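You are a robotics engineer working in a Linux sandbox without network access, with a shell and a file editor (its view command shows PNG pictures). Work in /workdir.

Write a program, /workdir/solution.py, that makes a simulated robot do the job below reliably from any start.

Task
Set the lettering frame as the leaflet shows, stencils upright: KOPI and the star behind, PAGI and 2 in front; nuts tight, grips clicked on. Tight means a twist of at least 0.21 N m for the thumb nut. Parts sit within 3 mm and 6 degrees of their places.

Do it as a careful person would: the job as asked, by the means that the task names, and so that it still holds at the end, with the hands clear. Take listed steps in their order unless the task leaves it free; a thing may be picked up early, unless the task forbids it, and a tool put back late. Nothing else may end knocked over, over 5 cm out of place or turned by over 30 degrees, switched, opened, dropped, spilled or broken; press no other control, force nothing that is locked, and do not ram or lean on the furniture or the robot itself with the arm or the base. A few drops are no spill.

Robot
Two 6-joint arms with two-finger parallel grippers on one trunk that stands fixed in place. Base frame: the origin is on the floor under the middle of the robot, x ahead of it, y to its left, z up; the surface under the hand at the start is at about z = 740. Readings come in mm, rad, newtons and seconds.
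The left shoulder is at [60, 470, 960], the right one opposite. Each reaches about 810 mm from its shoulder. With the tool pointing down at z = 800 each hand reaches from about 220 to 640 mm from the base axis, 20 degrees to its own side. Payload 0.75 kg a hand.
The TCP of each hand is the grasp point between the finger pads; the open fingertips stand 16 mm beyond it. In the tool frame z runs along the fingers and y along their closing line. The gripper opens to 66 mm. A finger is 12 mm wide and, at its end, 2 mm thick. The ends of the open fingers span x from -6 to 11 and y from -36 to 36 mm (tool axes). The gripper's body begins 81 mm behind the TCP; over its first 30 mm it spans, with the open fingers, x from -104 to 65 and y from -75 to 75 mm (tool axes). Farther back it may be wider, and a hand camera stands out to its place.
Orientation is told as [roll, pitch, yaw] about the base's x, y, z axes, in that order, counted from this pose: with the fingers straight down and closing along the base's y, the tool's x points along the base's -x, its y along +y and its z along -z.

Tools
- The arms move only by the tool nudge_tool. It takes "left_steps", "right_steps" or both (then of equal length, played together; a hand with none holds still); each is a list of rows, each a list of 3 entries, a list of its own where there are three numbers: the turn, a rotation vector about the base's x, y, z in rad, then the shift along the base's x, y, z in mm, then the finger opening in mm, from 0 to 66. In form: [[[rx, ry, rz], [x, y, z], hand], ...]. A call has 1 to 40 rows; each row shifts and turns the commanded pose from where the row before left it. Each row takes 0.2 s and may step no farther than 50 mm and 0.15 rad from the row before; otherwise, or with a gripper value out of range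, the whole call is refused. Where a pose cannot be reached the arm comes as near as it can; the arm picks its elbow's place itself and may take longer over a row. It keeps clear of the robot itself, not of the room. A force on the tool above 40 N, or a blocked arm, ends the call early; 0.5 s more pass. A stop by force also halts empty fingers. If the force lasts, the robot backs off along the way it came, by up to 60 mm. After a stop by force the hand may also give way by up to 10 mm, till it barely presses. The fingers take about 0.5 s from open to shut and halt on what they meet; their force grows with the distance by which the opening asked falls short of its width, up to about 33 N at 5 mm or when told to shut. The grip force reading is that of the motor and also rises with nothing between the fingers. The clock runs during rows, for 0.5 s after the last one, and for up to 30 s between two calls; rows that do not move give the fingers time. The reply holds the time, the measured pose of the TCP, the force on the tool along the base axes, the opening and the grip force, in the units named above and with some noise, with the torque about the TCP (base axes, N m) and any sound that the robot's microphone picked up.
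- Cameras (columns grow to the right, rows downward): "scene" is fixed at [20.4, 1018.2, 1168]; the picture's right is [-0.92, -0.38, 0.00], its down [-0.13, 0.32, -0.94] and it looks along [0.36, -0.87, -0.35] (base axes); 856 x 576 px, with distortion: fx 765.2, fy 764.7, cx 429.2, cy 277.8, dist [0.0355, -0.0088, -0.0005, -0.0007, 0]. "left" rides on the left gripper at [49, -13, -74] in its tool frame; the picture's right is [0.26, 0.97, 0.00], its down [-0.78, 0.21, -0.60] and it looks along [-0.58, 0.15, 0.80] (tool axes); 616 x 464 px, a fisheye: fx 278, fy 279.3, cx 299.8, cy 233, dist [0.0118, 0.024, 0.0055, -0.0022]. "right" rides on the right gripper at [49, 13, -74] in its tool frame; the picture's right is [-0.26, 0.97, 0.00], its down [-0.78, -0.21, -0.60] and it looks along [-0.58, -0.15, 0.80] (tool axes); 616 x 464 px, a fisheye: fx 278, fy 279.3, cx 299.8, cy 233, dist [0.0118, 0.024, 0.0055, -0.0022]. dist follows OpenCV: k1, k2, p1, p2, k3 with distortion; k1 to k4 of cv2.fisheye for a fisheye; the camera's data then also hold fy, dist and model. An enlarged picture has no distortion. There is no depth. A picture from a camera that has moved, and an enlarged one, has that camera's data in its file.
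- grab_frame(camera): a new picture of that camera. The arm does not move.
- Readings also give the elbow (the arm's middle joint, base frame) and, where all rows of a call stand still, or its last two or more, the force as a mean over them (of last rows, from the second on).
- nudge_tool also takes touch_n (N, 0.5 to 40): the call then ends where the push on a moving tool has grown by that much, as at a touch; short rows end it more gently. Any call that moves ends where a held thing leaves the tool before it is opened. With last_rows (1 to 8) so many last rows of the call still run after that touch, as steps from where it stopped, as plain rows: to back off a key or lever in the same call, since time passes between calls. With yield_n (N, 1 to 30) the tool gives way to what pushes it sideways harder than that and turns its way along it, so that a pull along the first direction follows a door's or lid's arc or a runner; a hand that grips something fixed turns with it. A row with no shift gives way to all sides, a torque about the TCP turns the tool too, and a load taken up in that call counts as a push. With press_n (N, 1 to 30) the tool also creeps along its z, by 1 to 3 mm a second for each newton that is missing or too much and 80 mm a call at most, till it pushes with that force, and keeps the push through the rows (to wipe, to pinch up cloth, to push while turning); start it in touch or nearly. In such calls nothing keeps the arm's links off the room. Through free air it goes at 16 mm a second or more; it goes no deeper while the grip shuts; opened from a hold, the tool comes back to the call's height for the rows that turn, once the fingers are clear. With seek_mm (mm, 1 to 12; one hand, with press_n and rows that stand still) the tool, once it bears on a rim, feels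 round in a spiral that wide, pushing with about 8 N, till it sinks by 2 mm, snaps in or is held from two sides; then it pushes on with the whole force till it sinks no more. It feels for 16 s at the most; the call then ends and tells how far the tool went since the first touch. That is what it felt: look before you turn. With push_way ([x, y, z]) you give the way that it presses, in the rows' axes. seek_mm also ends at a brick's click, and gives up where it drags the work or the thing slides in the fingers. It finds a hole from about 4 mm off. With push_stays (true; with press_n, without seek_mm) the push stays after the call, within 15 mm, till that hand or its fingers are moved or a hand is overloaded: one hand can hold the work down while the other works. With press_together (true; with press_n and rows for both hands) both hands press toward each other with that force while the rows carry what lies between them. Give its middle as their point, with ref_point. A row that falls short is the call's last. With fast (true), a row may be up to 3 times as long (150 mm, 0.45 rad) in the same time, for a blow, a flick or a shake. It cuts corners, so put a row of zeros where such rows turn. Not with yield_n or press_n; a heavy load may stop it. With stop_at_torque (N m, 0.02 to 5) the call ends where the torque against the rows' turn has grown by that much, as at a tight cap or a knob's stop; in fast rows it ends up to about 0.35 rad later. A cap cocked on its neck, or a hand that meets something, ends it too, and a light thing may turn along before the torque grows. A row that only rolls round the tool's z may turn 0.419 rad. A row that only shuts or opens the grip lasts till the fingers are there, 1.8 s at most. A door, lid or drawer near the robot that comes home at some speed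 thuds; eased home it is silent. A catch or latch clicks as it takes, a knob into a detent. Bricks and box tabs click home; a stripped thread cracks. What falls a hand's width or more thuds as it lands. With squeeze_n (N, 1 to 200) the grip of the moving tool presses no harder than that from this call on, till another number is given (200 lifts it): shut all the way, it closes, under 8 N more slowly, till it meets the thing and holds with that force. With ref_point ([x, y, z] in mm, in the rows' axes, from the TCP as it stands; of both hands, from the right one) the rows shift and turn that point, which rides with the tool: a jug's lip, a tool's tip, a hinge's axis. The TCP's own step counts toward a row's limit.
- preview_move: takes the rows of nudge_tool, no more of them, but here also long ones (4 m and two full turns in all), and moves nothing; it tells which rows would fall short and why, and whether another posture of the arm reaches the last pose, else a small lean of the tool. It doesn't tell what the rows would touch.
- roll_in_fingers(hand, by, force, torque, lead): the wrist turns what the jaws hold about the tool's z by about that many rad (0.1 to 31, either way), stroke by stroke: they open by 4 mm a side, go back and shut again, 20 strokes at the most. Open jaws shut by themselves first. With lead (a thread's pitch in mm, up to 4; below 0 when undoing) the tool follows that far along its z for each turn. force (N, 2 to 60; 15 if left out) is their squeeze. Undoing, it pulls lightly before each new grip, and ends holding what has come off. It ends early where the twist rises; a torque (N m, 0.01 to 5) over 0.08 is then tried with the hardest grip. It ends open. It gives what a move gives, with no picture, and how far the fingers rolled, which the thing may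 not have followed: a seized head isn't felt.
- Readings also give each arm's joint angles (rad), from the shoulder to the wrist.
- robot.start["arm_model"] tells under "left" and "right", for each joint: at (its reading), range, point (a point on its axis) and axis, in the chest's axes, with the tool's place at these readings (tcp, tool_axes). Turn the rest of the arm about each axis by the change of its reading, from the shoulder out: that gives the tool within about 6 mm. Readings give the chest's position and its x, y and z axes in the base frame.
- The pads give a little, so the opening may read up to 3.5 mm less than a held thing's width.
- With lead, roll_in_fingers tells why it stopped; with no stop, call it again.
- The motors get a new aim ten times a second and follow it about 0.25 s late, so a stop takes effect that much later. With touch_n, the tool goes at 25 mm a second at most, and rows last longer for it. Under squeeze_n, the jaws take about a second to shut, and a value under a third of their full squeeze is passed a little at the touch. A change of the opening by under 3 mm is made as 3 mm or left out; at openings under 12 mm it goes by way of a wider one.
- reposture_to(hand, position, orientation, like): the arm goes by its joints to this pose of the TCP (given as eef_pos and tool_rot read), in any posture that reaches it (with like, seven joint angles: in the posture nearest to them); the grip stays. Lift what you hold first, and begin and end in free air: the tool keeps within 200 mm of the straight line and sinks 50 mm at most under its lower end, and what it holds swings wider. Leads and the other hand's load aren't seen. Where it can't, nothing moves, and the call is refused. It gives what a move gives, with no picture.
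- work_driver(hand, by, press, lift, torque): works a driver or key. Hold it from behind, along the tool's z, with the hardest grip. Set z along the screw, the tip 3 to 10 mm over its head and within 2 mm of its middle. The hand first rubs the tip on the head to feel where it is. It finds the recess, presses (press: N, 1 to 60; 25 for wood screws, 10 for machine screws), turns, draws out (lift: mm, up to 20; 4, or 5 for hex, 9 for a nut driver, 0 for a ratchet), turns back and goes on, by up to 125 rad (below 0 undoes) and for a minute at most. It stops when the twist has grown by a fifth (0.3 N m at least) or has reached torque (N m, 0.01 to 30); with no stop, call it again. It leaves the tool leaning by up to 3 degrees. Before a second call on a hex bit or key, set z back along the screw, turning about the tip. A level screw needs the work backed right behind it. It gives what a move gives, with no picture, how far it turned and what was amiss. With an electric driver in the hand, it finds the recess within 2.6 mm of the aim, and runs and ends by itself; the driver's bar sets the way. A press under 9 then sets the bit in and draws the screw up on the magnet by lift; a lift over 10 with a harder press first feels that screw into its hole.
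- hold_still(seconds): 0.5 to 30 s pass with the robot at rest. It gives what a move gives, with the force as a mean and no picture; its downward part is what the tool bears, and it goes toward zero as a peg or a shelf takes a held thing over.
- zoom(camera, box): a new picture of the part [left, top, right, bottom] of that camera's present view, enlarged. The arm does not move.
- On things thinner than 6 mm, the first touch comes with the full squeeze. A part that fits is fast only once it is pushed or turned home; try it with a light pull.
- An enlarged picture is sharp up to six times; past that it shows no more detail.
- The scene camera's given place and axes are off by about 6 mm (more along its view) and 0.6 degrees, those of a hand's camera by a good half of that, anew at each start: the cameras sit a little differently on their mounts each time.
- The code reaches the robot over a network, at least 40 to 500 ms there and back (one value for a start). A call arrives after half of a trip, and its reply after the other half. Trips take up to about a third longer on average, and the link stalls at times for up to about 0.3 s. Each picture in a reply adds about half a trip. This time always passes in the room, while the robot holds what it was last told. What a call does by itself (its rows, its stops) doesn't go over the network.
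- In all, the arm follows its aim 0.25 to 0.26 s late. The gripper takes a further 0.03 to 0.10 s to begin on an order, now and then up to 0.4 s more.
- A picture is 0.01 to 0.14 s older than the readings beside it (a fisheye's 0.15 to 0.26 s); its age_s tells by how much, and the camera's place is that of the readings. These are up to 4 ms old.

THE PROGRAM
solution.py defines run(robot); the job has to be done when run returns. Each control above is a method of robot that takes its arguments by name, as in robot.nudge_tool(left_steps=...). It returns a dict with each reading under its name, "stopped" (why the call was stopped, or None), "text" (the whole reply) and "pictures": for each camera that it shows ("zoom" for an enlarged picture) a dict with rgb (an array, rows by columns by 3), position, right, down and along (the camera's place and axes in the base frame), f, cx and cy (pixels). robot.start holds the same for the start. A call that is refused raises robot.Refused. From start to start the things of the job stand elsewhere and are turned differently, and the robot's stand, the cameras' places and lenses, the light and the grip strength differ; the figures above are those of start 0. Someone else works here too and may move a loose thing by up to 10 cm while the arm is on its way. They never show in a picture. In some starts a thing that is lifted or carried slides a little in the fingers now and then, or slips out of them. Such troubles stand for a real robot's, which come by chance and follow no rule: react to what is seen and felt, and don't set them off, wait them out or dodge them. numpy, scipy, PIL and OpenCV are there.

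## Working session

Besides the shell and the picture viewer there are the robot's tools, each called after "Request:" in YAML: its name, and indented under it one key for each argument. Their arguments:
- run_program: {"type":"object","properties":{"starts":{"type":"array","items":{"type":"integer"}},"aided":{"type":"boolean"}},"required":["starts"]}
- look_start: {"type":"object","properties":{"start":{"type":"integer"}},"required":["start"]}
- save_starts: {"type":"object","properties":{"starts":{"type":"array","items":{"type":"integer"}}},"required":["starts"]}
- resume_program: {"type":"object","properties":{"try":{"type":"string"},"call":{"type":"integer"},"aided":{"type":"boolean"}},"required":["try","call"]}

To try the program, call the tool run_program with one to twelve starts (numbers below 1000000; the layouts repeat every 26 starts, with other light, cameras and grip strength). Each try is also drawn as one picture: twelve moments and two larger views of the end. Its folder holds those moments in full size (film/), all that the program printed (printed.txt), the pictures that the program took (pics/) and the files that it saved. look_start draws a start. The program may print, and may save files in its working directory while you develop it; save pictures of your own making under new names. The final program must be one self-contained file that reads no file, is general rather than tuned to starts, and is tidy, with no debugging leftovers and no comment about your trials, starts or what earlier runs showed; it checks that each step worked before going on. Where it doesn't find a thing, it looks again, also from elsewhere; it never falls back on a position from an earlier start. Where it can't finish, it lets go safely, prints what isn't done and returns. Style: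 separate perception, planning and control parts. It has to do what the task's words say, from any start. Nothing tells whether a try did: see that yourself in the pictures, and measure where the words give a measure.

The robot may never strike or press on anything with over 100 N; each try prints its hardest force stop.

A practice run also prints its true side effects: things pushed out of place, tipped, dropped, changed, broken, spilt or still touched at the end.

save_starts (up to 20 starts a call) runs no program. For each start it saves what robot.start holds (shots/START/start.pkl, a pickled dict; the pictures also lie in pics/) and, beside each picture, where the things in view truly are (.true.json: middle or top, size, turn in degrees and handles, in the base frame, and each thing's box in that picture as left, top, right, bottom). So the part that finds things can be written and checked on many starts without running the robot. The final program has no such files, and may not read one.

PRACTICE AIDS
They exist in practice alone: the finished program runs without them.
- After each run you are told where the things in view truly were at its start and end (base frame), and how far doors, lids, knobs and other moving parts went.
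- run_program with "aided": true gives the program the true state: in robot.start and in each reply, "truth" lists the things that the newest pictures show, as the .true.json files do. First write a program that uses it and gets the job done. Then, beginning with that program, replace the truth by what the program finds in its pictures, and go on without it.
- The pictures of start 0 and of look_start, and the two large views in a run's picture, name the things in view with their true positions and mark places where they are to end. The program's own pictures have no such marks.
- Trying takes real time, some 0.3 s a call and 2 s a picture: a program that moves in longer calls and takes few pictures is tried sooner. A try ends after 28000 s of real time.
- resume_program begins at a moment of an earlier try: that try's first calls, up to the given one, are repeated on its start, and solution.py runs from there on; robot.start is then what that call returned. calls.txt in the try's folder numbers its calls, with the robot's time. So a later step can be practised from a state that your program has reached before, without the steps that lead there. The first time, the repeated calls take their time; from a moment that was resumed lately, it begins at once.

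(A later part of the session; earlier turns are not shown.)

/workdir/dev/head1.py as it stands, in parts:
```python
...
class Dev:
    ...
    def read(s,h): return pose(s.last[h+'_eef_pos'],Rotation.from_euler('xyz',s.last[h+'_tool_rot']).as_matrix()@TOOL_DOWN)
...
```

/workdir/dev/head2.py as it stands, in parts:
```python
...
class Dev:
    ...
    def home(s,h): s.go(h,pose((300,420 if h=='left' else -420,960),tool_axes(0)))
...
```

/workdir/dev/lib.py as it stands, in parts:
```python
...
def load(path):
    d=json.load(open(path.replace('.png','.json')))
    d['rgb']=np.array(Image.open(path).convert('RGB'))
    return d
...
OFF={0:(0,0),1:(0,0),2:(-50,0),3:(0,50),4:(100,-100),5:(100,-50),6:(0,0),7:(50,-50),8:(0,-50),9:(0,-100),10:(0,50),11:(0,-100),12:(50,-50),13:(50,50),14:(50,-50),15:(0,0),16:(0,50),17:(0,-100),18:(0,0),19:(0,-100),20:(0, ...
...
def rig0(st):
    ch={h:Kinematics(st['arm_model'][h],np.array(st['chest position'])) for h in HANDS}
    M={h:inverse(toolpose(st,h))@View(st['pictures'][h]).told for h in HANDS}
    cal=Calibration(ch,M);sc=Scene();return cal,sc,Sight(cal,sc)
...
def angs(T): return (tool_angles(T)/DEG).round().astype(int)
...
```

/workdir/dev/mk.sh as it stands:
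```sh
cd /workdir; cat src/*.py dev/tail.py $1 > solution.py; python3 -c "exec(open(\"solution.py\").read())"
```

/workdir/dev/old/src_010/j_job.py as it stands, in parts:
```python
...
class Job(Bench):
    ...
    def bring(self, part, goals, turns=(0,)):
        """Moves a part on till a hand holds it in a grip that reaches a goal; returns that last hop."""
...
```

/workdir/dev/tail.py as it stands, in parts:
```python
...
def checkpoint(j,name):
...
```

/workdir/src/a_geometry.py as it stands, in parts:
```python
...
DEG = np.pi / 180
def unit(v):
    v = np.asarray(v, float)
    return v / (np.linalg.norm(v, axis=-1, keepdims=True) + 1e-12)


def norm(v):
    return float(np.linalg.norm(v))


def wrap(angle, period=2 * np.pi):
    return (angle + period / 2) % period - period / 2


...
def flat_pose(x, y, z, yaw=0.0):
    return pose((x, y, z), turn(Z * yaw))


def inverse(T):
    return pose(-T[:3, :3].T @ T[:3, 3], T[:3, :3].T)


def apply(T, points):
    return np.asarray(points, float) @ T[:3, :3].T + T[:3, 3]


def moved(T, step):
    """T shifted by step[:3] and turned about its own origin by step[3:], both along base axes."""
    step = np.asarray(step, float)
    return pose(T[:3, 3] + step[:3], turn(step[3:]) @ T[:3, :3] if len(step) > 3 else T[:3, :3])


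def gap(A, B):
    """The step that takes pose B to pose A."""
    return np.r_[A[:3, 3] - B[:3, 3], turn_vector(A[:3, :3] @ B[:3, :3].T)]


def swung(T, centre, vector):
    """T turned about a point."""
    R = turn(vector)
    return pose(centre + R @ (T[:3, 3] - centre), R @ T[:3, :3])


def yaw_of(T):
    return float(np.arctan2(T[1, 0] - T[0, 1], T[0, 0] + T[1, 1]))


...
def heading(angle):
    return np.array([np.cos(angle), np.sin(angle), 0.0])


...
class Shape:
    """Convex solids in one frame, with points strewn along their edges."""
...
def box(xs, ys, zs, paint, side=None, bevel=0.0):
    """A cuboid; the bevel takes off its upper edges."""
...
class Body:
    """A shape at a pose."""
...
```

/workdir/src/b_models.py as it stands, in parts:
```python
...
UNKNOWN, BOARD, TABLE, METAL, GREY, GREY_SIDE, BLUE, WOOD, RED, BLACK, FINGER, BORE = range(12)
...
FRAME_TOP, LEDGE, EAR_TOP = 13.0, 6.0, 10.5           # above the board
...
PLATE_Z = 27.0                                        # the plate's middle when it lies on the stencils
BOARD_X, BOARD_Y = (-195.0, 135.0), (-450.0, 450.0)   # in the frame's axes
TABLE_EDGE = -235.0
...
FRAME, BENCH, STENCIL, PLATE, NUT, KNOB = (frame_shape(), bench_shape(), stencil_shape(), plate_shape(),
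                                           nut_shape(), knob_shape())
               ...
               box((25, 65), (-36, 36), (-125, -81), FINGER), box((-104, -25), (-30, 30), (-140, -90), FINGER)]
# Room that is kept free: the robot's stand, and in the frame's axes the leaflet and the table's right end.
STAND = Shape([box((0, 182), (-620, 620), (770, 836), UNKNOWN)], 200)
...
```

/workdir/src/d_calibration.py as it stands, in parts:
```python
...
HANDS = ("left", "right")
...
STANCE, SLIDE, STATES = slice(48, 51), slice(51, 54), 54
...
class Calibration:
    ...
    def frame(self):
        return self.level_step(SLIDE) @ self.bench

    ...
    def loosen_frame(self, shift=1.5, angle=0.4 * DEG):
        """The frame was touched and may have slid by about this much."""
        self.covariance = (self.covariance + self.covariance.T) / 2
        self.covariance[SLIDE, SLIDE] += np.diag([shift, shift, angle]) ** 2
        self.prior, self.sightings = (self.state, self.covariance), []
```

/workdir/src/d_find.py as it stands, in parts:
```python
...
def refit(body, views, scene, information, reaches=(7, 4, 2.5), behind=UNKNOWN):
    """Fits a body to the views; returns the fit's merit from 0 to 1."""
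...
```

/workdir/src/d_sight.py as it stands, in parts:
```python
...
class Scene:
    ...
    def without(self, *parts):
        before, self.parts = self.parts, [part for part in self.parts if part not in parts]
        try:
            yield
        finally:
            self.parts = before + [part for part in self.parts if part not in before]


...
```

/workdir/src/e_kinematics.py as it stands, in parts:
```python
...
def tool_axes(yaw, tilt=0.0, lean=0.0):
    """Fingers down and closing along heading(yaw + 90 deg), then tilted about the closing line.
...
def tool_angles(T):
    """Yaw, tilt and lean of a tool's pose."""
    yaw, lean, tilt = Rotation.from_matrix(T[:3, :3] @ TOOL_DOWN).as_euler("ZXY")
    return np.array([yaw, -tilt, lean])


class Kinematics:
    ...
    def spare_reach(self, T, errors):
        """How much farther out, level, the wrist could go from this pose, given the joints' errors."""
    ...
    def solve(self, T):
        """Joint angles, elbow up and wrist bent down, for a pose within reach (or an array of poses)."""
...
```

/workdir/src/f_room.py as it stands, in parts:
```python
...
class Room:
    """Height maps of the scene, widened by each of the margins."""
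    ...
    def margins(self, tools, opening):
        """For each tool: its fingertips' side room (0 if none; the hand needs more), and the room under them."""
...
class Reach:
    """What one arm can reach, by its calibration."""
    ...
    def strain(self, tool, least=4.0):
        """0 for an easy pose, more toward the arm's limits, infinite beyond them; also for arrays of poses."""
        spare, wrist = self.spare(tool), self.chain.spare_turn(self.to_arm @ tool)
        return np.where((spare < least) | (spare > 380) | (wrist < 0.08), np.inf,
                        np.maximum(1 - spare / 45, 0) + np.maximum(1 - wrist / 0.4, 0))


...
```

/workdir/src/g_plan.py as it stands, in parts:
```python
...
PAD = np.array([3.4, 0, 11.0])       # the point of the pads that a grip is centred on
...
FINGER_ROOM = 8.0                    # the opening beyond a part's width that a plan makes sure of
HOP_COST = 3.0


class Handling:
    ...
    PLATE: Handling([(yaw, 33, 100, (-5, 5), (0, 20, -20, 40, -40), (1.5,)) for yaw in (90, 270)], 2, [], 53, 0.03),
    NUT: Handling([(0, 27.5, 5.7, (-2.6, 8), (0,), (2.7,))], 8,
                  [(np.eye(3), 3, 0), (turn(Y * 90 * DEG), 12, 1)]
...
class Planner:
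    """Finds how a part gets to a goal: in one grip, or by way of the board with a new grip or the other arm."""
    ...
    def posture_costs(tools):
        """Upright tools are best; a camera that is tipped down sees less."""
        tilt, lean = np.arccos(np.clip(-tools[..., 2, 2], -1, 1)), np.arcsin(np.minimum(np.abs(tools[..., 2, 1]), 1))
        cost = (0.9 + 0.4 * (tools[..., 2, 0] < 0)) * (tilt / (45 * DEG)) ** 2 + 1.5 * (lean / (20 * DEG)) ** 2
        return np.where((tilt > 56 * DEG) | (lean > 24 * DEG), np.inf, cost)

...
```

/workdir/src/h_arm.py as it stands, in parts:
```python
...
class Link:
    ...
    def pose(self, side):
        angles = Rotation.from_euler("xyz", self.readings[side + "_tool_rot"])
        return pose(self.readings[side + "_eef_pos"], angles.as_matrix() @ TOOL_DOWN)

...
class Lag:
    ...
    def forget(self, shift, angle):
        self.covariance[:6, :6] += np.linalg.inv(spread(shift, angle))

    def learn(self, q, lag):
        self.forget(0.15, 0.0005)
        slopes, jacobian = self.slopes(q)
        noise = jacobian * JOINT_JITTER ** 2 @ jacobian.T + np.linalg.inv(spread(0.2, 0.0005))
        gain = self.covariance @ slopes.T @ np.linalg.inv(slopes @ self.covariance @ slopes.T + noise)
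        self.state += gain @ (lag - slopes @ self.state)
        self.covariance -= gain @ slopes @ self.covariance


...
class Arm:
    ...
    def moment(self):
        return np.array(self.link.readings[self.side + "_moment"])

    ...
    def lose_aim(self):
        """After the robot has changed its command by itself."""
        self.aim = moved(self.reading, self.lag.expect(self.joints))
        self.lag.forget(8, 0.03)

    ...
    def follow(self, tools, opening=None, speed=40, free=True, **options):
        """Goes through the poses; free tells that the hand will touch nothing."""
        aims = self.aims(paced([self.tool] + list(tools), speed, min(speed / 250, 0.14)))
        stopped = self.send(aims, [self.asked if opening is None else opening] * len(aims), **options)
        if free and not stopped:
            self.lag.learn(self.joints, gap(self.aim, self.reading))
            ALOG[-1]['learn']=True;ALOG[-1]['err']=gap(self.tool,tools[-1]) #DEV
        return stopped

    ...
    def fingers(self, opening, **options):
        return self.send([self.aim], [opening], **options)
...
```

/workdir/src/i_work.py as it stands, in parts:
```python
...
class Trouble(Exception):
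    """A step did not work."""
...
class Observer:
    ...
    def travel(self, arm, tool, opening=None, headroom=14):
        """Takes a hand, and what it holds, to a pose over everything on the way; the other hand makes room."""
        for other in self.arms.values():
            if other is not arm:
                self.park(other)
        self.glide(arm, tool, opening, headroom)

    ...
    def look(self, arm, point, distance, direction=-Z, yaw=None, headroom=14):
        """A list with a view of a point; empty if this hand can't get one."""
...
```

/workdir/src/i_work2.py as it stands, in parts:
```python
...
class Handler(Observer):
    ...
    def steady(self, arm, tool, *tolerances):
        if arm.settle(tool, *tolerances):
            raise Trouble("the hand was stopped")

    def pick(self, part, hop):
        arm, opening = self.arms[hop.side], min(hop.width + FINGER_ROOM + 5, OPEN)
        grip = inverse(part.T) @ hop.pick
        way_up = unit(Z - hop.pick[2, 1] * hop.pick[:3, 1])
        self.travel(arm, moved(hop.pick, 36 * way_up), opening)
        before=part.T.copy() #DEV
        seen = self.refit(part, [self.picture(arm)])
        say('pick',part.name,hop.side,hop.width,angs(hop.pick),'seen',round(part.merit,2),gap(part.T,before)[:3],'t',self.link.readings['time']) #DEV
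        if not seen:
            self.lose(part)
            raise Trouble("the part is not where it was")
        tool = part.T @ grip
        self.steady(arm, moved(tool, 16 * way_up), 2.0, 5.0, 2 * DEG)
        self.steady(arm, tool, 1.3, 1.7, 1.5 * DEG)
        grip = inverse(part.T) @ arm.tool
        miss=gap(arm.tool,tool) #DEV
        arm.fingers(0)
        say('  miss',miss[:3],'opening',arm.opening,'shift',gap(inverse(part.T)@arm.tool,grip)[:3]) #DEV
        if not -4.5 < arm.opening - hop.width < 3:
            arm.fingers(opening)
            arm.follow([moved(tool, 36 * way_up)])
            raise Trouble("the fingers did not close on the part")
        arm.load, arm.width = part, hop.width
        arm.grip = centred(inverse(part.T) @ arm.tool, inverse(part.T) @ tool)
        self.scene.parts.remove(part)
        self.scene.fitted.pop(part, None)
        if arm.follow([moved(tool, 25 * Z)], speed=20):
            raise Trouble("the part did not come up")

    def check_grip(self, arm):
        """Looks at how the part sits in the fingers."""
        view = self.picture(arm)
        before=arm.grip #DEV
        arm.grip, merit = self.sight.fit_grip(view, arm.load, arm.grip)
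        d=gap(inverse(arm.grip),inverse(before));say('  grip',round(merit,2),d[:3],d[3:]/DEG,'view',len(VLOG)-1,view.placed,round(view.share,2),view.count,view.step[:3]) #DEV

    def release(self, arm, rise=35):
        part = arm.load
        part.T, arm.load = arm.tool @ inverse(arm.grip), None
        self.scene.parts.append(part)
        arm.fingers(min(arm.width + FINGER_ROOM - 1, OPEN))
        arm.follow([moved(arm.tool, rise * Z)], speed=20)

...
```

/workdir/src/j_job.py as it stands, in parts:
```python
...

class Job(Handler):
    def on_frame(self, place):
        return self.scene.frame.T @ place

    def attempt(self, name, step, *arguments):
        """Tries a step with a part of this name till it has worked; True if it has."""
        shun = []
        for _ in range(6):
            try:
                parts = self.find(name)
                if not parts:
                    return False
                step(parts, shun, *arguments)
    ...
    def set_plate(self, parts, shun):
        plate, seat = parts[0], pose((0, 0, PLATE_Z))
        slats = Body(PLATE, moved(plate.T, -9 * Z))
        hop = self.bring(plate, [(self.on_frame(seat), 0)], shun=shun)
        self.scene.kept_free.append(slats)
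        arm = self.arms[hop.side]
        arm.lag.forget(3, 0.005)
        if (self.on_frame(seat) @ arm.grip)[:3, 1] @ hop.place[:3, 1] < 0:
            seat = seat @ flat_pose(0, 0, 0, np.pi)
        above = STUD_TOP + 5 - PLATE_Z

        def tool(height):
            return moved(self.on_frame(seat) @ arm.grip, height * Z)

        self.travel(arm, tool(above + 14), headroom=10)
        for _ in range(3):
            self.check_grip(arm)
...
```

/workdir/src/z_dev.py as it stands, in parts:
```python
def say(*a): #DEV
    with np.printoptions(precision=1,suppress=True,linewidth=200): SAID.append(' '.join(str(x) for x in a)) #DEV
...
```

View /workdir/dev/a.png

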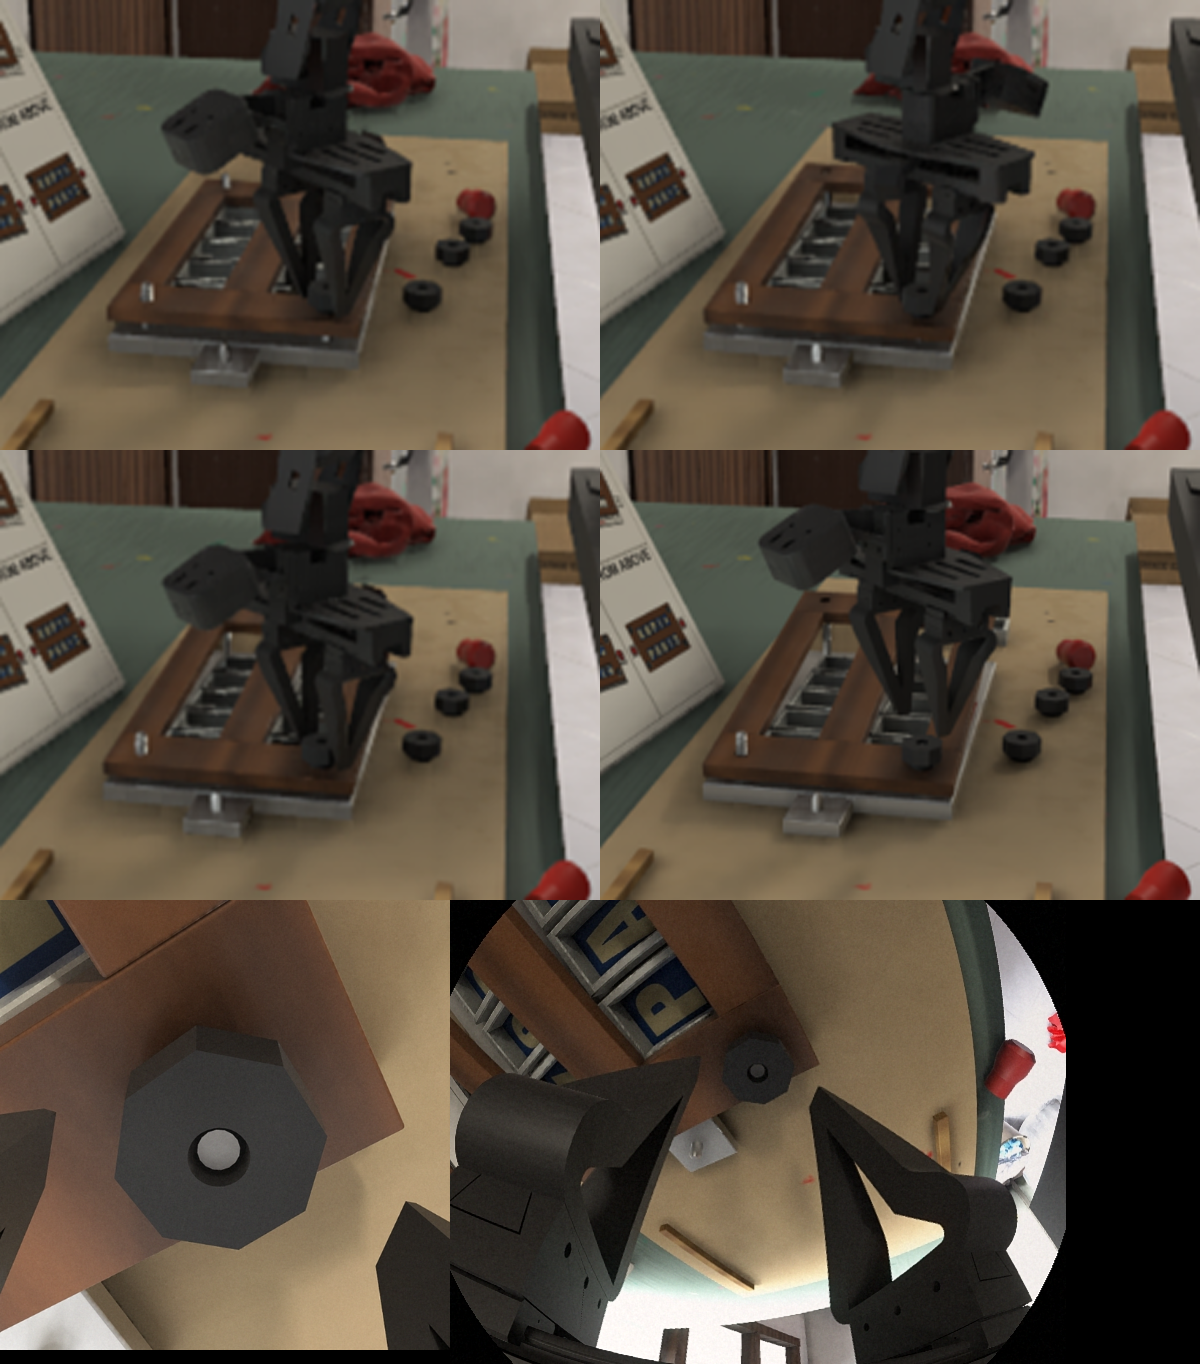

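```bash
cd /workdir; cat >> src/g_plan.py <<'E'


class Swing:
    """How a hand turns a nut on its stud: with this tilt, from the first yaw clockwise through the span."""

    def __init__(self, side, tilt, first, span, cost):
        self.side, self.tilt, self.first, self.span, self.cost = side, tilt, first, span, cost

    def tool(self, middle, angle):
        """The tool on a nut with this middle, so far into the stroke."""
        axes = tool_axes(self.first - angle, self.tilt)
        return pose(middle + Z * NUT_HOLD - axes @ PAD, axes)


def plan_swing(middle, reaches, room=None):
    """The best swing for a nut with this middle; None if no hand can turn it by one flat."""
    best, step = None, FLAT / 6
    for reach, tilt in itertools.product(reaches, np.arange(-40, 56, 5) * DEG):
        swing = Swing(reach.side, tilt, 0, 0, 0)
        tools = np.array([swing.tool(middle, k * step) for k in range(48)])
        costs = reach.strain(tools, 6) + Planner.posture_costs(tools)
        if room and np.isfinite(costs).any():
            costs[room.margins(tools, NUT_OPENING)[0] < 2] = np.inf
        for flats in (1, 2, 3, 4):
            windows = np.array([np.roll(costs, -k) for k in range(6 * flats + 1)])
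            total = windows.max(0) + 0.1 * windows.mean(0) + 2 / flats
            if total.min() < (best.cost if best else np.inf):
                best = Swing(reach.side, tilt, -total.argmin() * step, flats * FLAT, total.min())
    return best
E
python3 - <<'E'
import re
p='/workdir/src/g_plan.py';s=open(p).read()
s=s.replace("HOP_COST = 3.0\n","HOP_COST = 3.0\nNUT_HOLD, NUT_OPENING = 2.7, 39.0    # where over its middle a nut is held, and the opening between two strokes\n")
s=s.replace("(0,), (2.7,))], 8,","(0,), (NUT_HOLD,))], 8,")
open(p,'w').write(s)
p='/workdir/src/b_models.py';s=open(p).read()
s=s.replace("BOARD_X, BOARD_Y =","NUT_START, NUT_Z = 47.3, 40.0                         # a nut's middle at the thread's start, and on the plate\nLEAD, FLAT = 1.25, np.pi / 4                          # the thread's pitch; the turn from one flat of a nut to the next\nKNOB_Z = EAR_TOP + 20\nBOARD_X, BOARD_Y =",1)
open(p,'w').write(s)
E
cat > dev/t14.py <<'E'
exec(open('/workdir/dev/lib.py').read())
st=pickle.load(open('shots/0/start.pkl','rb'));cal,sc,si=rig0(st)
R=[Reach(cal,s) for s in HANDS]
for off in sorted(set(OFF.values())):
    F=flat_pose(501+off[0],160+off[1],752);sc.frame.T=F;sc.bench.T=F;sc.parts=[Body(PLATE,F@pose((0,0,PLATE_Z)))]
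    room=Room(sc);t=time.time();L=[]
    for x,y in [(66,-132),(-66,132),(66,132),(-66,-132)]:
        m=apply(F,(x,y,NUT_Z));a=plan_swing(m,R,room)
        L.append(a and '%s t%3.0f span%3.0f c%.1f'%(a.side[0],a.tilt/DEG,a.span/DEG,a.cost))
    print(off,L,round(time.time()-t,1))
E
python3 dev/t14.py
```

```text
(-50, 0) ['l t 30 span 90 c1.9', 'l t  0 span180 c0.5', 'l t  0 span180 c0.5', 'l t  0 span180 c0.5'] 1.0
(0, -100) ['r t 30 span 90 c2.1', 'l t  0 span180 c0.5', 'l t 15 span135 c0.9', 'r t  0 span180 c0.5'] 0.8
(0, -50) ['r t 35 span 45 c3.3', 'l t  0 span180 c0.5', 'l t  5 span180 c0.5', 'r t 15 span135 c1.1'] 0.9
(0, 0) ['l t-40 span 90 c2.7', 'l t  0 span180 c0.5', 'l t  0 span180 c0.5', 'l t 15 span135 c1.0'] 0.9
(0, 50) ['l t 30 span 90 c2.0', 'l t  0 span180 c0.5', 'l t  0 span180 c0.5', 'l t  0 span180 c0.5'] 0.9
(50, -50) ['r t 45 span 45 c4.4', 'l t  0 span180 c0.5', 'l t 20 span 90 c1.3', 'r t 25 span 90 c1.6'] 0.8
(50, 50) ['l t 35 span 45 c3.4', 'l t  0 span180 c0.5', 'l t 10 span135 c0.8', 'l t 15 span135 c0.9'] 0.8
(100, -100) ['r t 50 span 45 c5.0', 'l t  0 span180 c0.5', 'l t 35 span 90 c2.7', 'r t 25 span 90 c1.6'] 0.6
(100, -50) [None, 'l t  0 span180 c0.5', 'l t 30 span 90 c2.2', 'r t 30 span 90 c2.4'] 0.6
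```

```bash
cd /workdir; cat > src/i_work3.py <<'E'


# =====================================================================================
# Control: nuts and grips
# =====================================================================================

class Stud:
    """A stud of the frame, and what is known of the nut on it."""

    def __init__(self, x, y):
        self.x, self.y, self.nut = x, y, None
        self.height, self.yaw = NUT_START, 0.0
        self.felt = np.zeros(3)      # where the hand feels the stud, from where the camera sees it

    def place(self, height=None):
        return flat_pose(self.x, self.y, self.height if height is None else height, self.yaw)

    def wind(self, angle):
        self.yaw -= angle
        self.height -= LEAD * angle / (2 * np.pi)


class Fitter(Handler):
    """Puts parts over the frame's studs and pins, turns them and presses them home."""

    def on_frame(self, place):
        return self.scene.frame.T @ place

    def start_nut(self, arm, stud):
        """Sets the nut in the hand on the stud's tip and turns it into the thread."""
        def tool(height):
            return self.on_frame(stud.place(height)) @ arm.grip

        self.travel(arm, tool(NUT_START + 28))
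        self.check_grip(arm)
        self.steady(arm, tool(NUT_START + 8), 0.6, 2.0)
        low = tool(NUT_START - 3)
        arm.follow([low], speed=3, free=False)
        say('  nut down',gap(arm.tool,tool(NUT_START))[:3],arm.force) #DEV
        for radius in (1.5, 3.0):
            if gap(arm.tool, tool(NUT_START))[2] > 1.5:
                ring = [moved(low, radius * heading(angle)) for angle in np.arange(0, 400, 45) * DEG]
                arm.follow(ring + [low], speed=1.5, free=False)
                say('  nut ring',gap(arm.tool,tool(NUT_START))[:3],arm.force) #DEV
        if gap(arm.tool, tool(NUT_START))[2] > 2.0:
            raise Trouble("the nut does not go over the stud")
        middle = self.on_frame(stud.place())[:3, 3]
        arm.follow([swung(low, middle, -Z * angle) for angle in np.linspace(0, FLAT, 6)], speed=25, free=False)
        say('  nut turned',gap(arm.tool,tool(NUT_START))[:3],arm.force) #DEV
        stud.nut, stud.height = arm.load, NUT_START
        stud.wind(FLAT)
        self.release(arm)
        self.scene.fitted[stud.nut] = stud.place()
        self.calibration.loosen_frame()

    def stroke(self, arm, stud, swing, most, torque, speed):
        """Turns a nut clockwise by up to so much; returns the angle and whether the twist stopped it."""
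        def tool(angle):
            return moved(swing.tool(middle + stud.felt, angle), -Z * LEAD * (angle - first) / (2 * np.pi))

        def arc(start, end):
            return [tool(angle) for angle in np.linspace(start, end, int(abs(end - start) / 0.14) + 2)]

        nut = self.on_frame(stud.place())
        middle, first = nut[:3, 3], wrap(swing.first - yaw_of(nut) - FLAT / 2 + 0.1, FLAT) + FLAT / 2 - 0.1
        last = min(swing.span, first + most)
        if norm(apply(arm.tool, PAD) - middle) > 12:
            self.travel(arm, moved(tool(first), 20 * Z), NUT_OPENING)
        elif arm.follow(arc(wrap(swing.first - tool_angles(arm.tool)[0] - np.pi / 2) + np.pi / 2, first)):
            raise Trouble("the hand was stopped")
        self.steady(arm, tool(first), 1.2, 1.5, 1.5 * DEG)
        arm.fingers(0)
        before, width = arm.tool, arm.opening
        if not 24 < width < 32:
            raise Trouble("the fingers did not close on the nut")
        stopped = arm.follow(arc(first, last), speed=speed, free=False, stop_at_torque=torque)
        after = arm.tool
        angle = wrap(tool_angles(before)[0] - tool_angles(after)[0] - np.pi / 2) + np.pi / 2
        stud.wind(angle)
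        # The axis is the one point that the stroke has left in its place; it also lies midway between the pads.
        step, across = after @ inverse(before), before[:2, 1]
        slopes = np.r_[(np.eye(3) - step[:3, :3])[:2, :2], [across], 1.2 * np.eye(2)]
        centre = middle + stud.felt
        misses = np.r_[(apply(step, centre) - centre)[:2], across @ (before[:3, 3] - centre)[:2], 0, 0]
        if not stopped:
            stud.felt[:2] = np.clip(stud.felt[:2] + np.linalg.lstsq(slopes, misses, rcond=None)[0], -4, 4)
        say('  stroke %3.0f %3.0f w%.1f/%.1f h%.2f'%(first/DEG,angle/DEG,width,arm.opening,stud.height),'miss',gap(after,tool(last))[:3],'felt',stud.felt[:2],'F',arm.force,'Mz %.2f'%arm.moment[2],'t',self.link.readings['time']) #DEV
        self.scene.fitted[stud.nut] = stud.place()
        arm.fingers(NUT_OPENING)
        return angle, bool(stopped)

    def swing_for(self, stud):
        with self.scene.without(stud.nut):
            swing = plan_swing(self.on_frame(stud.place(NUT_Z))[:3, 3], [self.reach(arm) for arm in self.arms.values()],
                               Room(self.scene))
        if swing is None:
            raise Trouble("no hand can turn the nut")
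        say('swing',swing.side,round(swing.tilt/DEG),round(swing.span/DEG)) #DEV
        return self.arms[swing.side], swing

    def see_nut(self, arm, stud):
        """Looks at the nut on a stud; returns its pose in the frame's axes."""
        self.calibration.loosen_frame()
        views = self.look(arm, self.on_frame(stud.place())[:3, 3], 120, unit(self.on_frame(stud.place())[:3, 3] * (1, 1, 0) - arm.chain.shoulder * (1, 1, 0)) * 0.9 - Z)
        ok=self.refit(stud.nut, views, firm=False)
        say('  nut seen',ok,round(stud.nut.merit,2),gap(inverse(self.scene.frame.T)@stud.nut.T,stud.place())*[1,1,1,57,57,57],'view',len(VLOG)-1,'slide',self.calibration.state[SLIDE]*[1,1,57]) #DEV

    def run_down(self, stud, height):
        arm, swing = self.swing_for(stud)
        while stud.height > height + 0.03:
            if self.stroke(arm, stud, swing, (stud.height - height) / LEAD * 2 * np.pi, 0.3, 30)[1]:
                break
        arm.follow([moved(arm.tool, 25 * Z)])
        self.see_nut(arm, stud)
E
python3 - <<'E'
p='/workdir/src/j_job.py';s=open(p).read()
s=s.replace('''class Job(Handler):
    def on_frame(self, place):
        return self.scene.frame.T @ place

''','''class Job(Fitter):
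''')
s+='''
    def set_nut(self, parts, shun, stud):
        goal = self.on_frame(stud.place(NUT_START + 5))
        nut = min(parts, key=lambda part: norm(part.at - goal[:3, 3]))
        hop = self.bring(nut, [(goal, 0)], (0, -FLAT), shun)
        stud.yaw = yaw_of(inverse(self.scene.frame.T) @ hop.place @ inverse(hop.grip))
        self.start_nut(self.arms[hop.side], stud)
'''
open(p,'w').write(s)
E
cat > dev/exp9.py <<'E'
RESUME='/workdir/runs/014_start2/plate.ckpt'
def main(j):
    j.studs=[Stud(x,y) for x,y in [(66,-132),(-66,132),(66,132),(-66,-132)]]
    for s in j.studs:
        print(j.attempt('nut',j.set_nut,s));j.run_down(s,NUT_Z+.7)
    checkpoint(j,'four')
E
sh dev/mk.sh dev/exp9.py
```

```text
(no output)
```

Request:
resume_program:
  try: "014_start2"
  call: 307

```text
start 2: the program ran to its end; ended at 821 s after 80 calls; force stops 0; side effects: none; picture: runs/019_start2/film.png
truly, at the start (base frame, mm): letter k stencil middle [463.0, -162.0, 760.0], turned -90.0 degrees; letter o stencil middle [297.0, -234.0, 760.0], turned -90.0 degrees; letter p stencil middle [546.0, -90.0, 760.0], turned -90.0 degrees; letter i stencil middle [380.0, -162.0, 760.0], turned -90.0 degrees; star stencil middle [546.0, -234.0, 760.0], turned -90.0 degrees; letter p stencil middle [297.0, -90.0, 760.0], turned -90.0 degrees; letter a stencil middle [380.0, -234.0, 760.0], turned -90.0 degrees; letter g stencil middle [546.0, -162.0, 760.0], turned -90.0 degrees; letter i stencil middle [463.0, -90.0, 760.0], turned -90.0 degrees; number two stencil middle [297.0, -162.0, 760.0], turned -90.0 degrees; clamp plate middle [421.0, 485.0, 765.0], turned 0.0 degrees; thumb nut middle [321.0, 196.0, 760.0], turned 5.0 degrees; thumb nut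 middle [312.0, 319.0, 760.0], turned 1.0 degrees; thumb nut middle [302.0, 99.0, 760.0], turned -73.0 degrees; thumb nut middle [284.0, 41.0, 760.0], turned 135.0 degrees; lifting grip middle [226.0, 391.0, 753.0], turned 166.0 degrees
truly, at the end (base frame, mm): letter k stencil middle [490.0, 249.0, 766.0], turned -90.0 degrees; letter o stencil middle [490.0, 205.0, 766.0], turned -90.0 degrees; letter p stencil middle [490.0, 160.0, 766.0], turned -90.0 degrees; letter i stencil middle [412.0, 116.0, 766.0], turned -90.0 degrees; star stencil middle [490.0, 71.0, 766.0], turned -90.0 degrees; letter p stencil middle [411.0, 249.0, 766.0], turned -90.0 degrees; letter a stencil middle [412.0, 204.0, 766.0], turned -90.0 degrees; letter g stencil middle [412.0, 161.0, 766.0], turned -90.0 degrees; letter i stencil middle [490.0, 116.0, 766.0], turned -89.0 degrees; number two stencil middle [412.0, 71.0, 766.0], turned -90.0 degrees; clamp plate middle [450.0, 159.0, 779.0], turned 90.0 degrees; thumb nut middle [321.0, 196.0, 760.0], turned 5.0 degrees; thumb nut middle [312.0, 319.0, 760.0], turned 1.0 degrees; thumb nut middle [489.0, 494.0, 760.0], turned -40.0 degrees; thumb nut middle [284.0, 41.0, 760.0], turned 135.0 degrees; lifting grip middle [226.0, 391.0, 753.0], turned 166.0 degrees
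False
FAILED Trouble('the fingers did not close on the nut')
```

```bash
cd /workdir; cat runs/019_start2/said.txt | cut -c1-220; sed -n 305,400p runs/019_start2/calls.txt | awk '{printf "%s:%s ",$2,substr($4,1,1)}'
```

```text
pick nut left 27.5 [173  21   0] seen 0.7 [-1.1 -1.1  0.3] t 457.5
  miss [ 0.1 -0.6 -0.1] opening 26.8 shift [ 0.4 -0.2  0.1]
  grip 0.8 [ 1.  -0.1 -0.9] [ 0.  -2.3  0.1] view 1 False 0.85 23 [ 0.3 -0.2  0.5]
  nut down [ 24.4 160.2  38.3] [ 2.5 -0.1  1.5]
  nut ring [ 31.6 168.8  29.6] [10.1 -5.6 -2.1]
  nut ring [ 25.1 165.   36.5] [10.3 -6.4 -0.5]
TROUBLE nut the nut does not go over the stud t 741.1
pick nut left 27.5 [69 18 -2] seen 0.0 [0. 0. 0.] t 763.3
TROUBLE nut the part is not where it was t 763.3
pick nut left 27.5 [27 21 -4] seen 0.0 [0. 0. 0.] t 765.6
TROUBLE nut the part is not where it was t 765.6
pick nut left 27.5 [-156   22    0] seen 0.43 [0. 0. 0.] t 767.2
TROUBLE nut the part is not where it was t 767.2
  [5] left NOT PLACED 0.9 28 0 [ 0.2 -0.1  0. ] [-0. -0.  0.]
  [6] left NOT PLACED 0.84 26 0 [ 0.2 -0.1 -0.1] [-0. -0.  0.]
  found [('nut', [475, 506, 760], 1)] of ['nut', 'nut', 'nut', 'nut']
TROUBLE nut no grip reaches t 770.3
TROUBLE nut no grip reaches t 770.3
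swing left 30 90
Traceback (most recent call last):
  File "solution.py", line 2294, in run
    try: main(j)
         ~~~~^^^
  File "solution.py", line 2308, in main
    print(j.attempt('nut',j.set_nut,s));j.run_down(s,NUT_Z+.7)
                                        ~~~~~~~~~~^^^^^^^^^^^^
  File "solution.py", line 2161, in run_down
    if self.stroke(arm, stud, swing, (stud.height - height) / LEAD * 2 * np.pi, 0.3, 30)[1]:
       ~~~~~~~~~~~^^^^^^^^^^^^^^^^^^^^^^^^^^^^^^^^^^^^^^^^^^^^^^^^^^^^^^^^^^^^^^^^^^^^^^
  File "solution.py", line 2125, in stroke
    raise Trouble("the fingers did not close on the nut")
<run_path>.Trouble: the fingers did not close on the nut

447.9:n 448.0:g 451.6:n 457.5:n 457.6:g 458.7:n 459.7:n 460.5:n 461.5:n 462.5:n 467.5:n 468.3:n 468.4:g 469.6:n 476.8:n 479.1:n 480.4:n 481.6:n 483.9:n 485.4:n 491.4:n 493.1:n 497.8:n 506.5:n 513.3:n 516.1:n 517.1:n 517.9:n 519.9:n 520.9:n 529.9:n 538.5:n 547.1:n 555.7:n 564.3:n 570.5:n 579.7:n 588.3:n 596.9:n 605.5:n 614.1:n 622.7:n 631.3:n 639.9:n 648.5:n 654.9:n 664.1:n 672.7:n 681.3:n 689.9:n 698.5:n 707.1:n 715.7:n 724.3:n 732.9:n 741.1:n 746.2:n 748.3:n 756.9:n 757.9:n 759.6:n 762.2:n 763.3:n 763.4:g 765.6:n 765.7:g 767.2:n 767.3:g 768.9:n 769.0:g 770.3:n 770.4:g 774.5:n 775.5:n 782.6:n 790.1:n 796.8:n 802.6:n 807.8:n 812.4:n 816.7:n 820.3:n 821.3:n 
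```

```bash
cd /workdir; cat > dev/al.py <<'E'
exec(open('/workdir/dev/lib.py').read())
run=sorted(_g.glob(f'/workdir/runs/{sys.argv[1]}*'))[-1];L=pickle.load(open(run+'/log.pkl','rb'))['A']
st=pickle.load(open('/workdir/shots/0/start.pkl','rb'));cal,sc,si=rig0(st)
np.set_printoptions(precision=1)
for e in L:
    if float(sys.argv[2])<=e['t']<=float(sys.argv[3]):
        ch=cal.chains[e['side']]
        print('%.1f'%e['t'],e['side'][0],e['n'],e['reading'][:3,3],angs(e['reading']),'lag',gap(e['aim'],e['reading'])*[1,1,1,57,57,57],'q',np.array2string(ch.solve(e['reading']),precision=2),'sp %.0f'%ch.spare_reach(e['reading'],np.zeros(6)),'F',e['force'],e['opening'],e.get('err',np.zeros(3))[:3],e['stopped'] or '')
E
python3 dev/al.py 019 457 500; python3 -c "
exec(open('dev/lib.py').read())
st=pickle.load(open('shots/0/start.pkl','rb'));cal,sc,si=rig0(st);print(cal.chains['left'].limits,cal.chains['right'].limits)"
```

```text
457.5 l 25 [306.3 102.  810.7] [174  22  -1] lag [ 2.2 -4.2 -1.7 -2.  -0.9 -0.4] q [ 0.87  0.7   1.41  0.25  1.33 -2.47] sp 106 F [-5.4  5.7  1.6] 40.5 [ 0.4 -1.4 -0.6] 
458.7 l 2 [303.6 101.1 791.3] [175  22  -1] lag [ 1.7 -0.9 -4.6 -1.5 -0.5  0.8] q [ 0.88  0.73  1.43  0.26  1.28 -2.46] sp 107 F [ 1.3 -1.   3.4] 40.5 [-1.4 -1.3 -0.3] 
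459.7 l 2 [303.6 101.5 775.6] [175  22  -1] lag [ 3.4 -0.2 -4.5 -1.9 -0.6  0.3] q [ 0.88  0.76  1.43  0.26  1.25 -2.46] sp 105 F [ 1.  -0.2  1.4] 40.5 [-1.5 -0.9 -0.1] 
460.5 l 1 [305.2 101.8 775.6] [175  22  -1] lag [ 2.7 -0.9 -2.2 -1.9 -0.7  0.4] q [ 0.87  0.76  1.43  0.27  1.25 -2.47] sp 105 F [ 0.8 -0.8  0.8] 40.5 [ 0.1 -0.6 -0.1] 
461.5 l 1 [305.6 101.9 775.7] [175  22  -1] lag [ 2.3 -1.  -2.3 -1.6 -0.9  0.5] q [ 0.87  0.76  1.43  0.27  1.25 -2.48] sp 105 F [ 1.8 -2.3  0.4] 26.8 [0. 0. 0.] 
462.5 l 2 [306.1 102.3 801.9] [175  21  -1] lag [ 4.2 -4.1  9.2 -2.3 -1.6  0.5] q [ 0.87  0.71  1.43  0.26  1.29 -2.46] sp 109 F [ 4.5 -3.7 -4.1] 26.8 [ 1.2 -0.2  1.4] 
467.5 l 41 [544.    5.4 824.9] [-26  21   0] lag [-13.6  19.5  34.7   0.3   1.9 160.8] q [ 0.8   1.23  0.31 -0.13  1.25  0.37] sp -0 F [-1.   2.1  1.9] 26.8 [0. 0. 0.] 
468.3 l 41 [541.4  10.  809.9] [-25  20   0] lag [-11.   14.9  49.7   1.4   0.1 159.8] q [ 0.8   1.24  0.35 -0.14  1.24  0.39] sp -1 F [ 6.  -5.8 -1. ] 26.8 [ 18.4 -20.  -29.5] 
469.6 l 73 [540.8   4.3 816.5] [-33  20   1] lag [ -16.4  -24.1   11.2  -12.4   -7.6 -148.5] q [ 0.8   1.24  0.31 -0.09  1.25  0.23] sp -1 F [ 2.5 -2.2  0.7] 26.8 [0. 0. 0.] 
476.8 l 73 [524.2  37.8 816.6] [18 22  0] lag [  0.2 -57.6  11.1   4.7  12.8 157.8] q [ 0.86  1.22  0.36 -0.37  1.42  1.21] sp -0 F [ 8.1 -8.9  3. ] 26.8 [ 2.4  6.2 -3.4] 
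479.1 l 55 [533.4   4.7 819.7] [-38  18   1] lag [  24.2  -77.5   11.5  -22.8  -10.1 -120.1] q [ 0.79  1.22  0.34 -0.06  1.27  0.14] sp -0 F [-5.9  6.   0.6] 26.8 [0. 0. 0.] 
480.4 l 55 [534.4   9.3 820.6] [-30  18   1] lag [  23.2  -82.1   10.6  -22.9  -11.8 -127.9] q [ 0.8   1.23  0.32 -0.11  1.3   0.3 ] sp -0 F [-3.3  3.6  0.7] 26.8 [ 12.8 -21.8   1.4] 
481.6 l 80 [532.2  13.7 813.9] [-22  17   1] lag [  37.6  -29.6   24.7  -30.6    2.5 -175.1] q [ 0.81  1.24  0.32 -0.15  1.31  0.45] sp -1 F [ 3.9 -3.  -1. ] 26.8 [0. 0. 0.] 
483.9 l 80 [528.8  19.8 818.2] [-8 18  1] lag [ 41.  -35.7  20.4  28.3   1.7 164.4] q [ 0.83  1.23  0.32 -0.21  1.36  0.71] sp -0 F [ 2.7 -3.1  1.1] 26.8 [  7.1 -11.6  -1.3] 
485.4 l 67 [527.4   6.6 811.2] [-30  17   0] lag [  70.6  -83.3   34.3  -31.9   -7.5 -140.8] q [ 0.81  1.23  0.34 -0.08  1.29  0.3 ] sp -1 F [-4.5  4.3 -0.6] 26.8 [0. 0. 0.] 
491.4 l 67 [520.4  32.  815. ] [ 8 19  2] lag [  77.6 -108.7   30.5   29.7   17.3  173. ] q [ 0.85  1.24  0.33 -0.29  1.43  1.01] sp -1 F [-2.4  3.7 -1.2] 26.8 [-1.3  0.5 -5. ] 
493.1 l 60 [527.3   4.6 822.4] [-29  17  -1] lag [ 114.2 -144.6   32.5  -33.6  -17.  -119.5] q [ 0.81  1.22  0.32 -0.08  1.31  0.31] sp -0 F [-1.3  1.5  1.2] 26.8 [0. 0. 0.] 
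497.8 l 60 [524.6  23.9 821.8] [-1 18  1] lag [ 116.9 -163.9   33.1  -31.1  -25.1 -146.7] q [ 0.84  1.22  0.33 -0.24  1.39  0.83] sp -0 F [-3.1  4.5  0.2] 27.1 [ 2.9 -7.5  2.1] 
[[-3.05  3.05]
 [-1.82  1.22]
 [ 0.03  3.11]
 [-3.05  3.05]
 [-1.83  2.2 ]
 [-3.05  3.05]] [[-3.05  3.05]
 [-1.82  1.22]
 [ 0.03  3.11]
 [-3.05  3.05]
 [-1.83  2.2 ]
 [-3.05  3.05]]
```

```bash
cd /workdir; python3 - <<'E'
def sub(f,a,b):
    p='/workdir/src/'+f+'.py';s=open(p).read();assert a in s,(f,a);open(p,'w').write(s.replace(a,b,1))
sub('i_work2',"        grip = inverse(part.T) @ hop.pick\n","        grip = hop.grip\n        part.T = hop.pick @ inverse(grip)\n")
sub('h_arm','''        if free and not stopped:
            self.lag.learn''','''        miss = gap(self.tool, tools[-1])
        if not stopped and (norm(miss[3:]) > 12 * DEG or free and norm(miss[:3]) > 25):
            say('  FELL SHORT',miss*[1,1,1,57,57,57]) #DEV
            self.lose_aim()
            return "fell short"
        if free and not stopped:
            self.lag.learn''')
sub('h_arm','''        gain = self.covariance @ slopes.T @ np.linalg.inv(slopes @ self.covariance @ slopes.T + noise)
        self.state += gain @ (lag - slopes @ self.state)
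''','''        surprise = lag - slopes @ self.state
        if surprise @ np.linalg.solve(slopes @ self.covariance @ slopes.T + noise, surprise) > 45:
            say('  SURPRISE',surprise*[1,1,1,57,57,57]) #DEV
            self.forget(norm(surprise[:3]) + 0.1, norm(surprise[3:]) + 0.001)
        gain = self.covariance @ slopes.T @ np.linalg.inv(slopes @ self.covariance @ slopes.T + noise)
        self.state += gain @ surprise
''')
sub('b_models','# Room that is kept free:','# The slats that the plate lies on at first, in its axes.\nSLATS = Shape([box((-90, 90), (s * 105, s * 150), (-13, -4), UNKNOWN) for s in (1, -1)], 200)\n# Room that is kept free:')
sub('j_job','slats = Body(PLATE, moved(plate.T, -9 * Z))','slats = Body(SLATS, plate.T)')
sub('j_job','''        if (self.on_frame(seat) @ arm.grip)[:3, 1] @ hop.place[:3, 1] < 0:
''','''        if (self.on_frame(seat) @ hop.grip)[:3, 1] @ hop.place[:3, 1] < 0:
''')
E
grep -n "def show" -A14 dev/lib.py; sed -n 1,3p dev/exp9.py; sh dev/mk.sh dev/exp9.py
```

```text
79:def show(run,idx,k=1,n=3,f='dev/a.png',over=True,crop=None):
80-    L,P=runviews(run);ims=[]
81-    for i in idx:
82-        v,sc=getview(L,P,i);O=[Outline(v,b,sc.bodies) for b in sc.bodies] if over else []
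83-        if v.d['load'] and over:
84-            h=v.hand[-1];v.carried=v.carried[:-1];O.append(Outline(v,h,sc.bodies,behind=METAL))
85-        for o in O: o.search(3)
86-        ims.append(draw(v,O,k,crop,f"{i%len(L['V'])} {v.side} t={v.d['t']:.0f} {v.d['placed']} {v.d['share']:.2f} {v.d['count']}",.8))
87-    save(tile(ims,n),f)
RESUME='/workdir/runs/014_start2/plate.ckpt'
def main(j):
    j.studs=[Stud(x,y) for x,y in [(66,-132),(-66,132),(66,132),(-66,-132)]]
```

Request:
resume_program:
  try: "014_start2"
  call: 307

```text
start 2: the program ran to its end; ended at 703 s after 140 calls; force stops 0; side effects: lf nut1 is still touched; picture: runs/020_start2/film.png
truly, at the start (base frame, mm): letter k stencil middle [463.0, -162.0, 760.0], turned -90.0 degrees; letter o stencil middle [297.0, -234.0, 760.0], turned -90.0 degrees; letter p stencil middle [546.0, -90.0, 760.0], turned -90.0 degrees; letter i stencil middle [380.0, -162.0, 760.0], turned -90.0 degrees; star stencil middle [546.0, -234.0, 760.0], turned -90.0 degrees; letter p stencil middle [297.0, -90.0, 760.0], turned -90.0 degrees; letter a stencil middle [380.0, -234.0, 760.0], turned -90.0 degrees; letter g stencil middle [546.0, -162.0, 760.0], turned -90.0 degrees; letter i stencil middle [463.0, -90.0, 760.0], turned -90.0 degrees; number two stencil middle [297.0, -162.0, 760.0], turned -90.0 degrees; clamp plate middle [421.0, 485.0, 765.0], turned 0.0 degrees; thumb nut middle [321.0, 196.0, 760.0], turned 5.0 degrees; thumb nut middle [312.0, 319.0, 760.0], turned 1.0 degrees; thumb nut middle [302.0, 99.0, 760.0], turned -73.0 degrees; thumb nut middle [284.0, 41.0, 760.0], turned 135.0 degrees; lifting grip middle [226.0, 391.0, 753.0], turned 166.0 degrees
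truly, at the end (base frame, mm): letter k stencil middle [485.0, 252.0, 766.0], turned -94.0 degrees; letter o stencil middle [482.0, 208.0, 766.0], turned -94.0 degrees; letter p stencil middle [478.0, 162.0, 766.0], turned -94.0 degrees; letter i stencil middle [398.0, 124.0, 766.0], turned -94.0 degrees; star stencil middle [473.0, 74.0, 766.0], turned -94.0 degrees; letter p stencil middle [406.0, 257.0, 766.0], turned -94.0 degrees; letter a stencil middle [404.0, 212.0, 766.0], turned -94.0 degrees; letter g stencil middle [401.0, 168.0, 766.0], turned -94.0 degrees; letter i stencil middle [476.0, 119.0, 766.0], turned -93.0 degrees; number two stencil middle [395.0, 80.0, 766.0], turned -94.0 degrees; clamp plate middle [439.0, 165.0, 779.0], turned 86.0 degrees; thumb nut middle [360.0, -38.0, 760.0], turned -41.0 degrees; thumb nut middle [496.0, 29.0, 796.0], turned -137.0 degrees; thumb nut middle [384.0, -16.0, 766.0], turned 115.0 degrees; thumb nut middle [337.0, -59.0, 766.0], turned 75.0 degrees; lifting grip middle [226.0, 391.0, 753.0], turned 166.0 degrees
True
FAILED Trouble('the fingers did not close on the nut')
```

```bash
cd /workdir; cat runs/020_start2/said.txt | cut -c1-220 | grep -v "^    \|File"
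```

```text
pick nut left 27.5 [173  21   0] seen 0.7 [-1.  -1.1  0.3] t 457.5
  miss [-0.6 -0.2 -0.9] opening 26.8 shift [-0.2  0.1  0. ]
  grip 0.81 [ 1.  -0.1 -1. ] [ 0.  -2.2  0. ] view 1 True 1.0 54 [ 0.2 -0.   0.2]
  nut down [-1.  -0.5  4.4] [-6.8  6.6  9. ]
  nut ring [-0.7 -1.4  4.6] [ 4.7 -7.3  3.7]
  nut ring [ 2.9 -1.3  4.9] [ 11.8 -12.9   0.6]
TROUBLE nut the nut does not go over the stud t 481.7
pick nut left 27.5 [69 18 -2] seen 0.74 [-0.6 -0.4  0.2] t 491.9
  miss [ 0.5  0.6 -1.5] opening 26.8 shift [-0.9 -0.6 -0.5]
  grip 0.79 [ 0.8 -0.1 -0.8] [-0.1 -3.8  0.1] view 3 True 1.0 49 [-0. -0.  0.]
  nut down [ 0.5 -1.3  4.9] [-14.5  14.4   8.3]
  nut ring [ 0.4 -1.1  5. ] [ 6.2 -7.8  3.9]
  nut ring [ 2.6 -2.4  5.3] [  9.3 -10.2   0.6]
TROUBLE nut the nut does not go over the stud t 510.9
pick nut left 27.5 [27 21 -4] seen 0.73 [-0.9  0.6  0.3] t 521.1
  miss [-0.1  1.2 -0.3] opening 27.1 shift [ 0.   0.1 -0.3]
  grip 0.76 [ 0.7 -0.  -0.3] [-0.6 -2.7  0.4] view 5 True 1.0 51 [-0.3  0.  -0.3]
  nut down [-0.  -1.2  4. ] [-2.8  1.1 10.5]
  nut ring [ 0.4 -1.6  3.8] [-1.4  0.5  4.1]
  nut ring [ 4.6 -0.7  4.4] [ 12.  -13.8   0.1]
TROUBLE nut the nut does not go over the stud t 540.1
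  SURPRISE [-11.4   4.  -15.1   1.5   1.7  -0.5]
  SURPRISE [14.2  0.6 12.7 -1.5 -1.7  0.9]
pick nut left 27.5 [-156   22    0] seen 0.79 [0.1 1.  0. ] t 552.1
  miss [ 1.  -0.6  0.7] opening 26.8 shift [ 0.2 -0.3 -0. ]
  grip 0.81 [ 0.5 -0.2  0.2] [ 0.2 -1.4 -0.1] view 7 True 1.0 51 [-0.   0.  -0.1]
  nut down [-1.6 -0.1  0.9] [-5.3  6.2  7.6]
  nut turned [-0.9  1.2  0.8] [ 5.5 -6.   2.3]
swing left 30 90
  stroke   0  90 w26.8/26.8 h46.83 miss [-0.6 -0.  -1.2] felt [-0.6 -0.1] F [-9.8  6.4 -0.5] Mz 0.11 t 587.6
  stroke   0  91 w26.8/26.8 h46.52 miss [-1.  -1.5 -0.2] felt [-1.3 -0.3] F [-13.6  10.1   2. ] Mz 0.15 t 599.0
  stroke   1  90 w26.8/26.8 h46.20 miss [-1.6 -3.6  0. ] felt [-2.8 -0.3] F [-9.5  6.3  1.6] Mz 0.13 t 609.7
  stroke   1  90 w26.8/26.8 h45.89 miss [-1.5 -2.4 -1. ] felt [-4.  -0.1] F [-13.1  10.4   4.3] Mz 0.07 t 619.8
  stroke   1  90 w26.8/26.8 h45.58 miss [-3.5 -2.7  0. ] felt [-4.  -0.3] F [-10.2   6.5   1.6] Mz 0.08 t 629.3
  stroke   1  90 w26.8/26.8 h45.27 miss [-4.7 -4.1  0.5] felt [-4.  -0.6] F [-8.4  4.8  3.5] Mz 0.05 t 640.0
  stroke   1  90 w26.8/26.8 h44.95 miss [-5.9 -6.2  0.2] felt [-4.  -1.1] F [-12.8   8.9   4.1] Mz 0.09 t 650.5
  stroke   1  90 w26.8/26.8 h44.64 miss [-7.3 -6.6 -0.7] felt [-4.  -0.9] F [-13.9   8.6   2.9] Mz 0.13 t 661.1
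  stroke   1  90 w26.8/26.8 h44.33 miss [-9.1 -7.9 -0.8] felt [-4.  -0.9] F [-14.3   9.5   1.7] Mz 0.14 t 671.9
  stroke   1  90 w26.6/26.6 h44.01 miss [-13.5 -10.7  -0.9] felt [-4.  -0.3] F [-14.9   8.3   2.3] Mz 0.12 t 683.5
  stroke   2  90 w25.1/24.2 h43.70 miss [-16.6 -15.   -0.5] felt [-4.  0.] F [-14.9   7.6   1.6] Mz 0.09 t 695.1
Traceback (most recent call last):
<run_path>.Trouble: the fingers did not close on the nut
```

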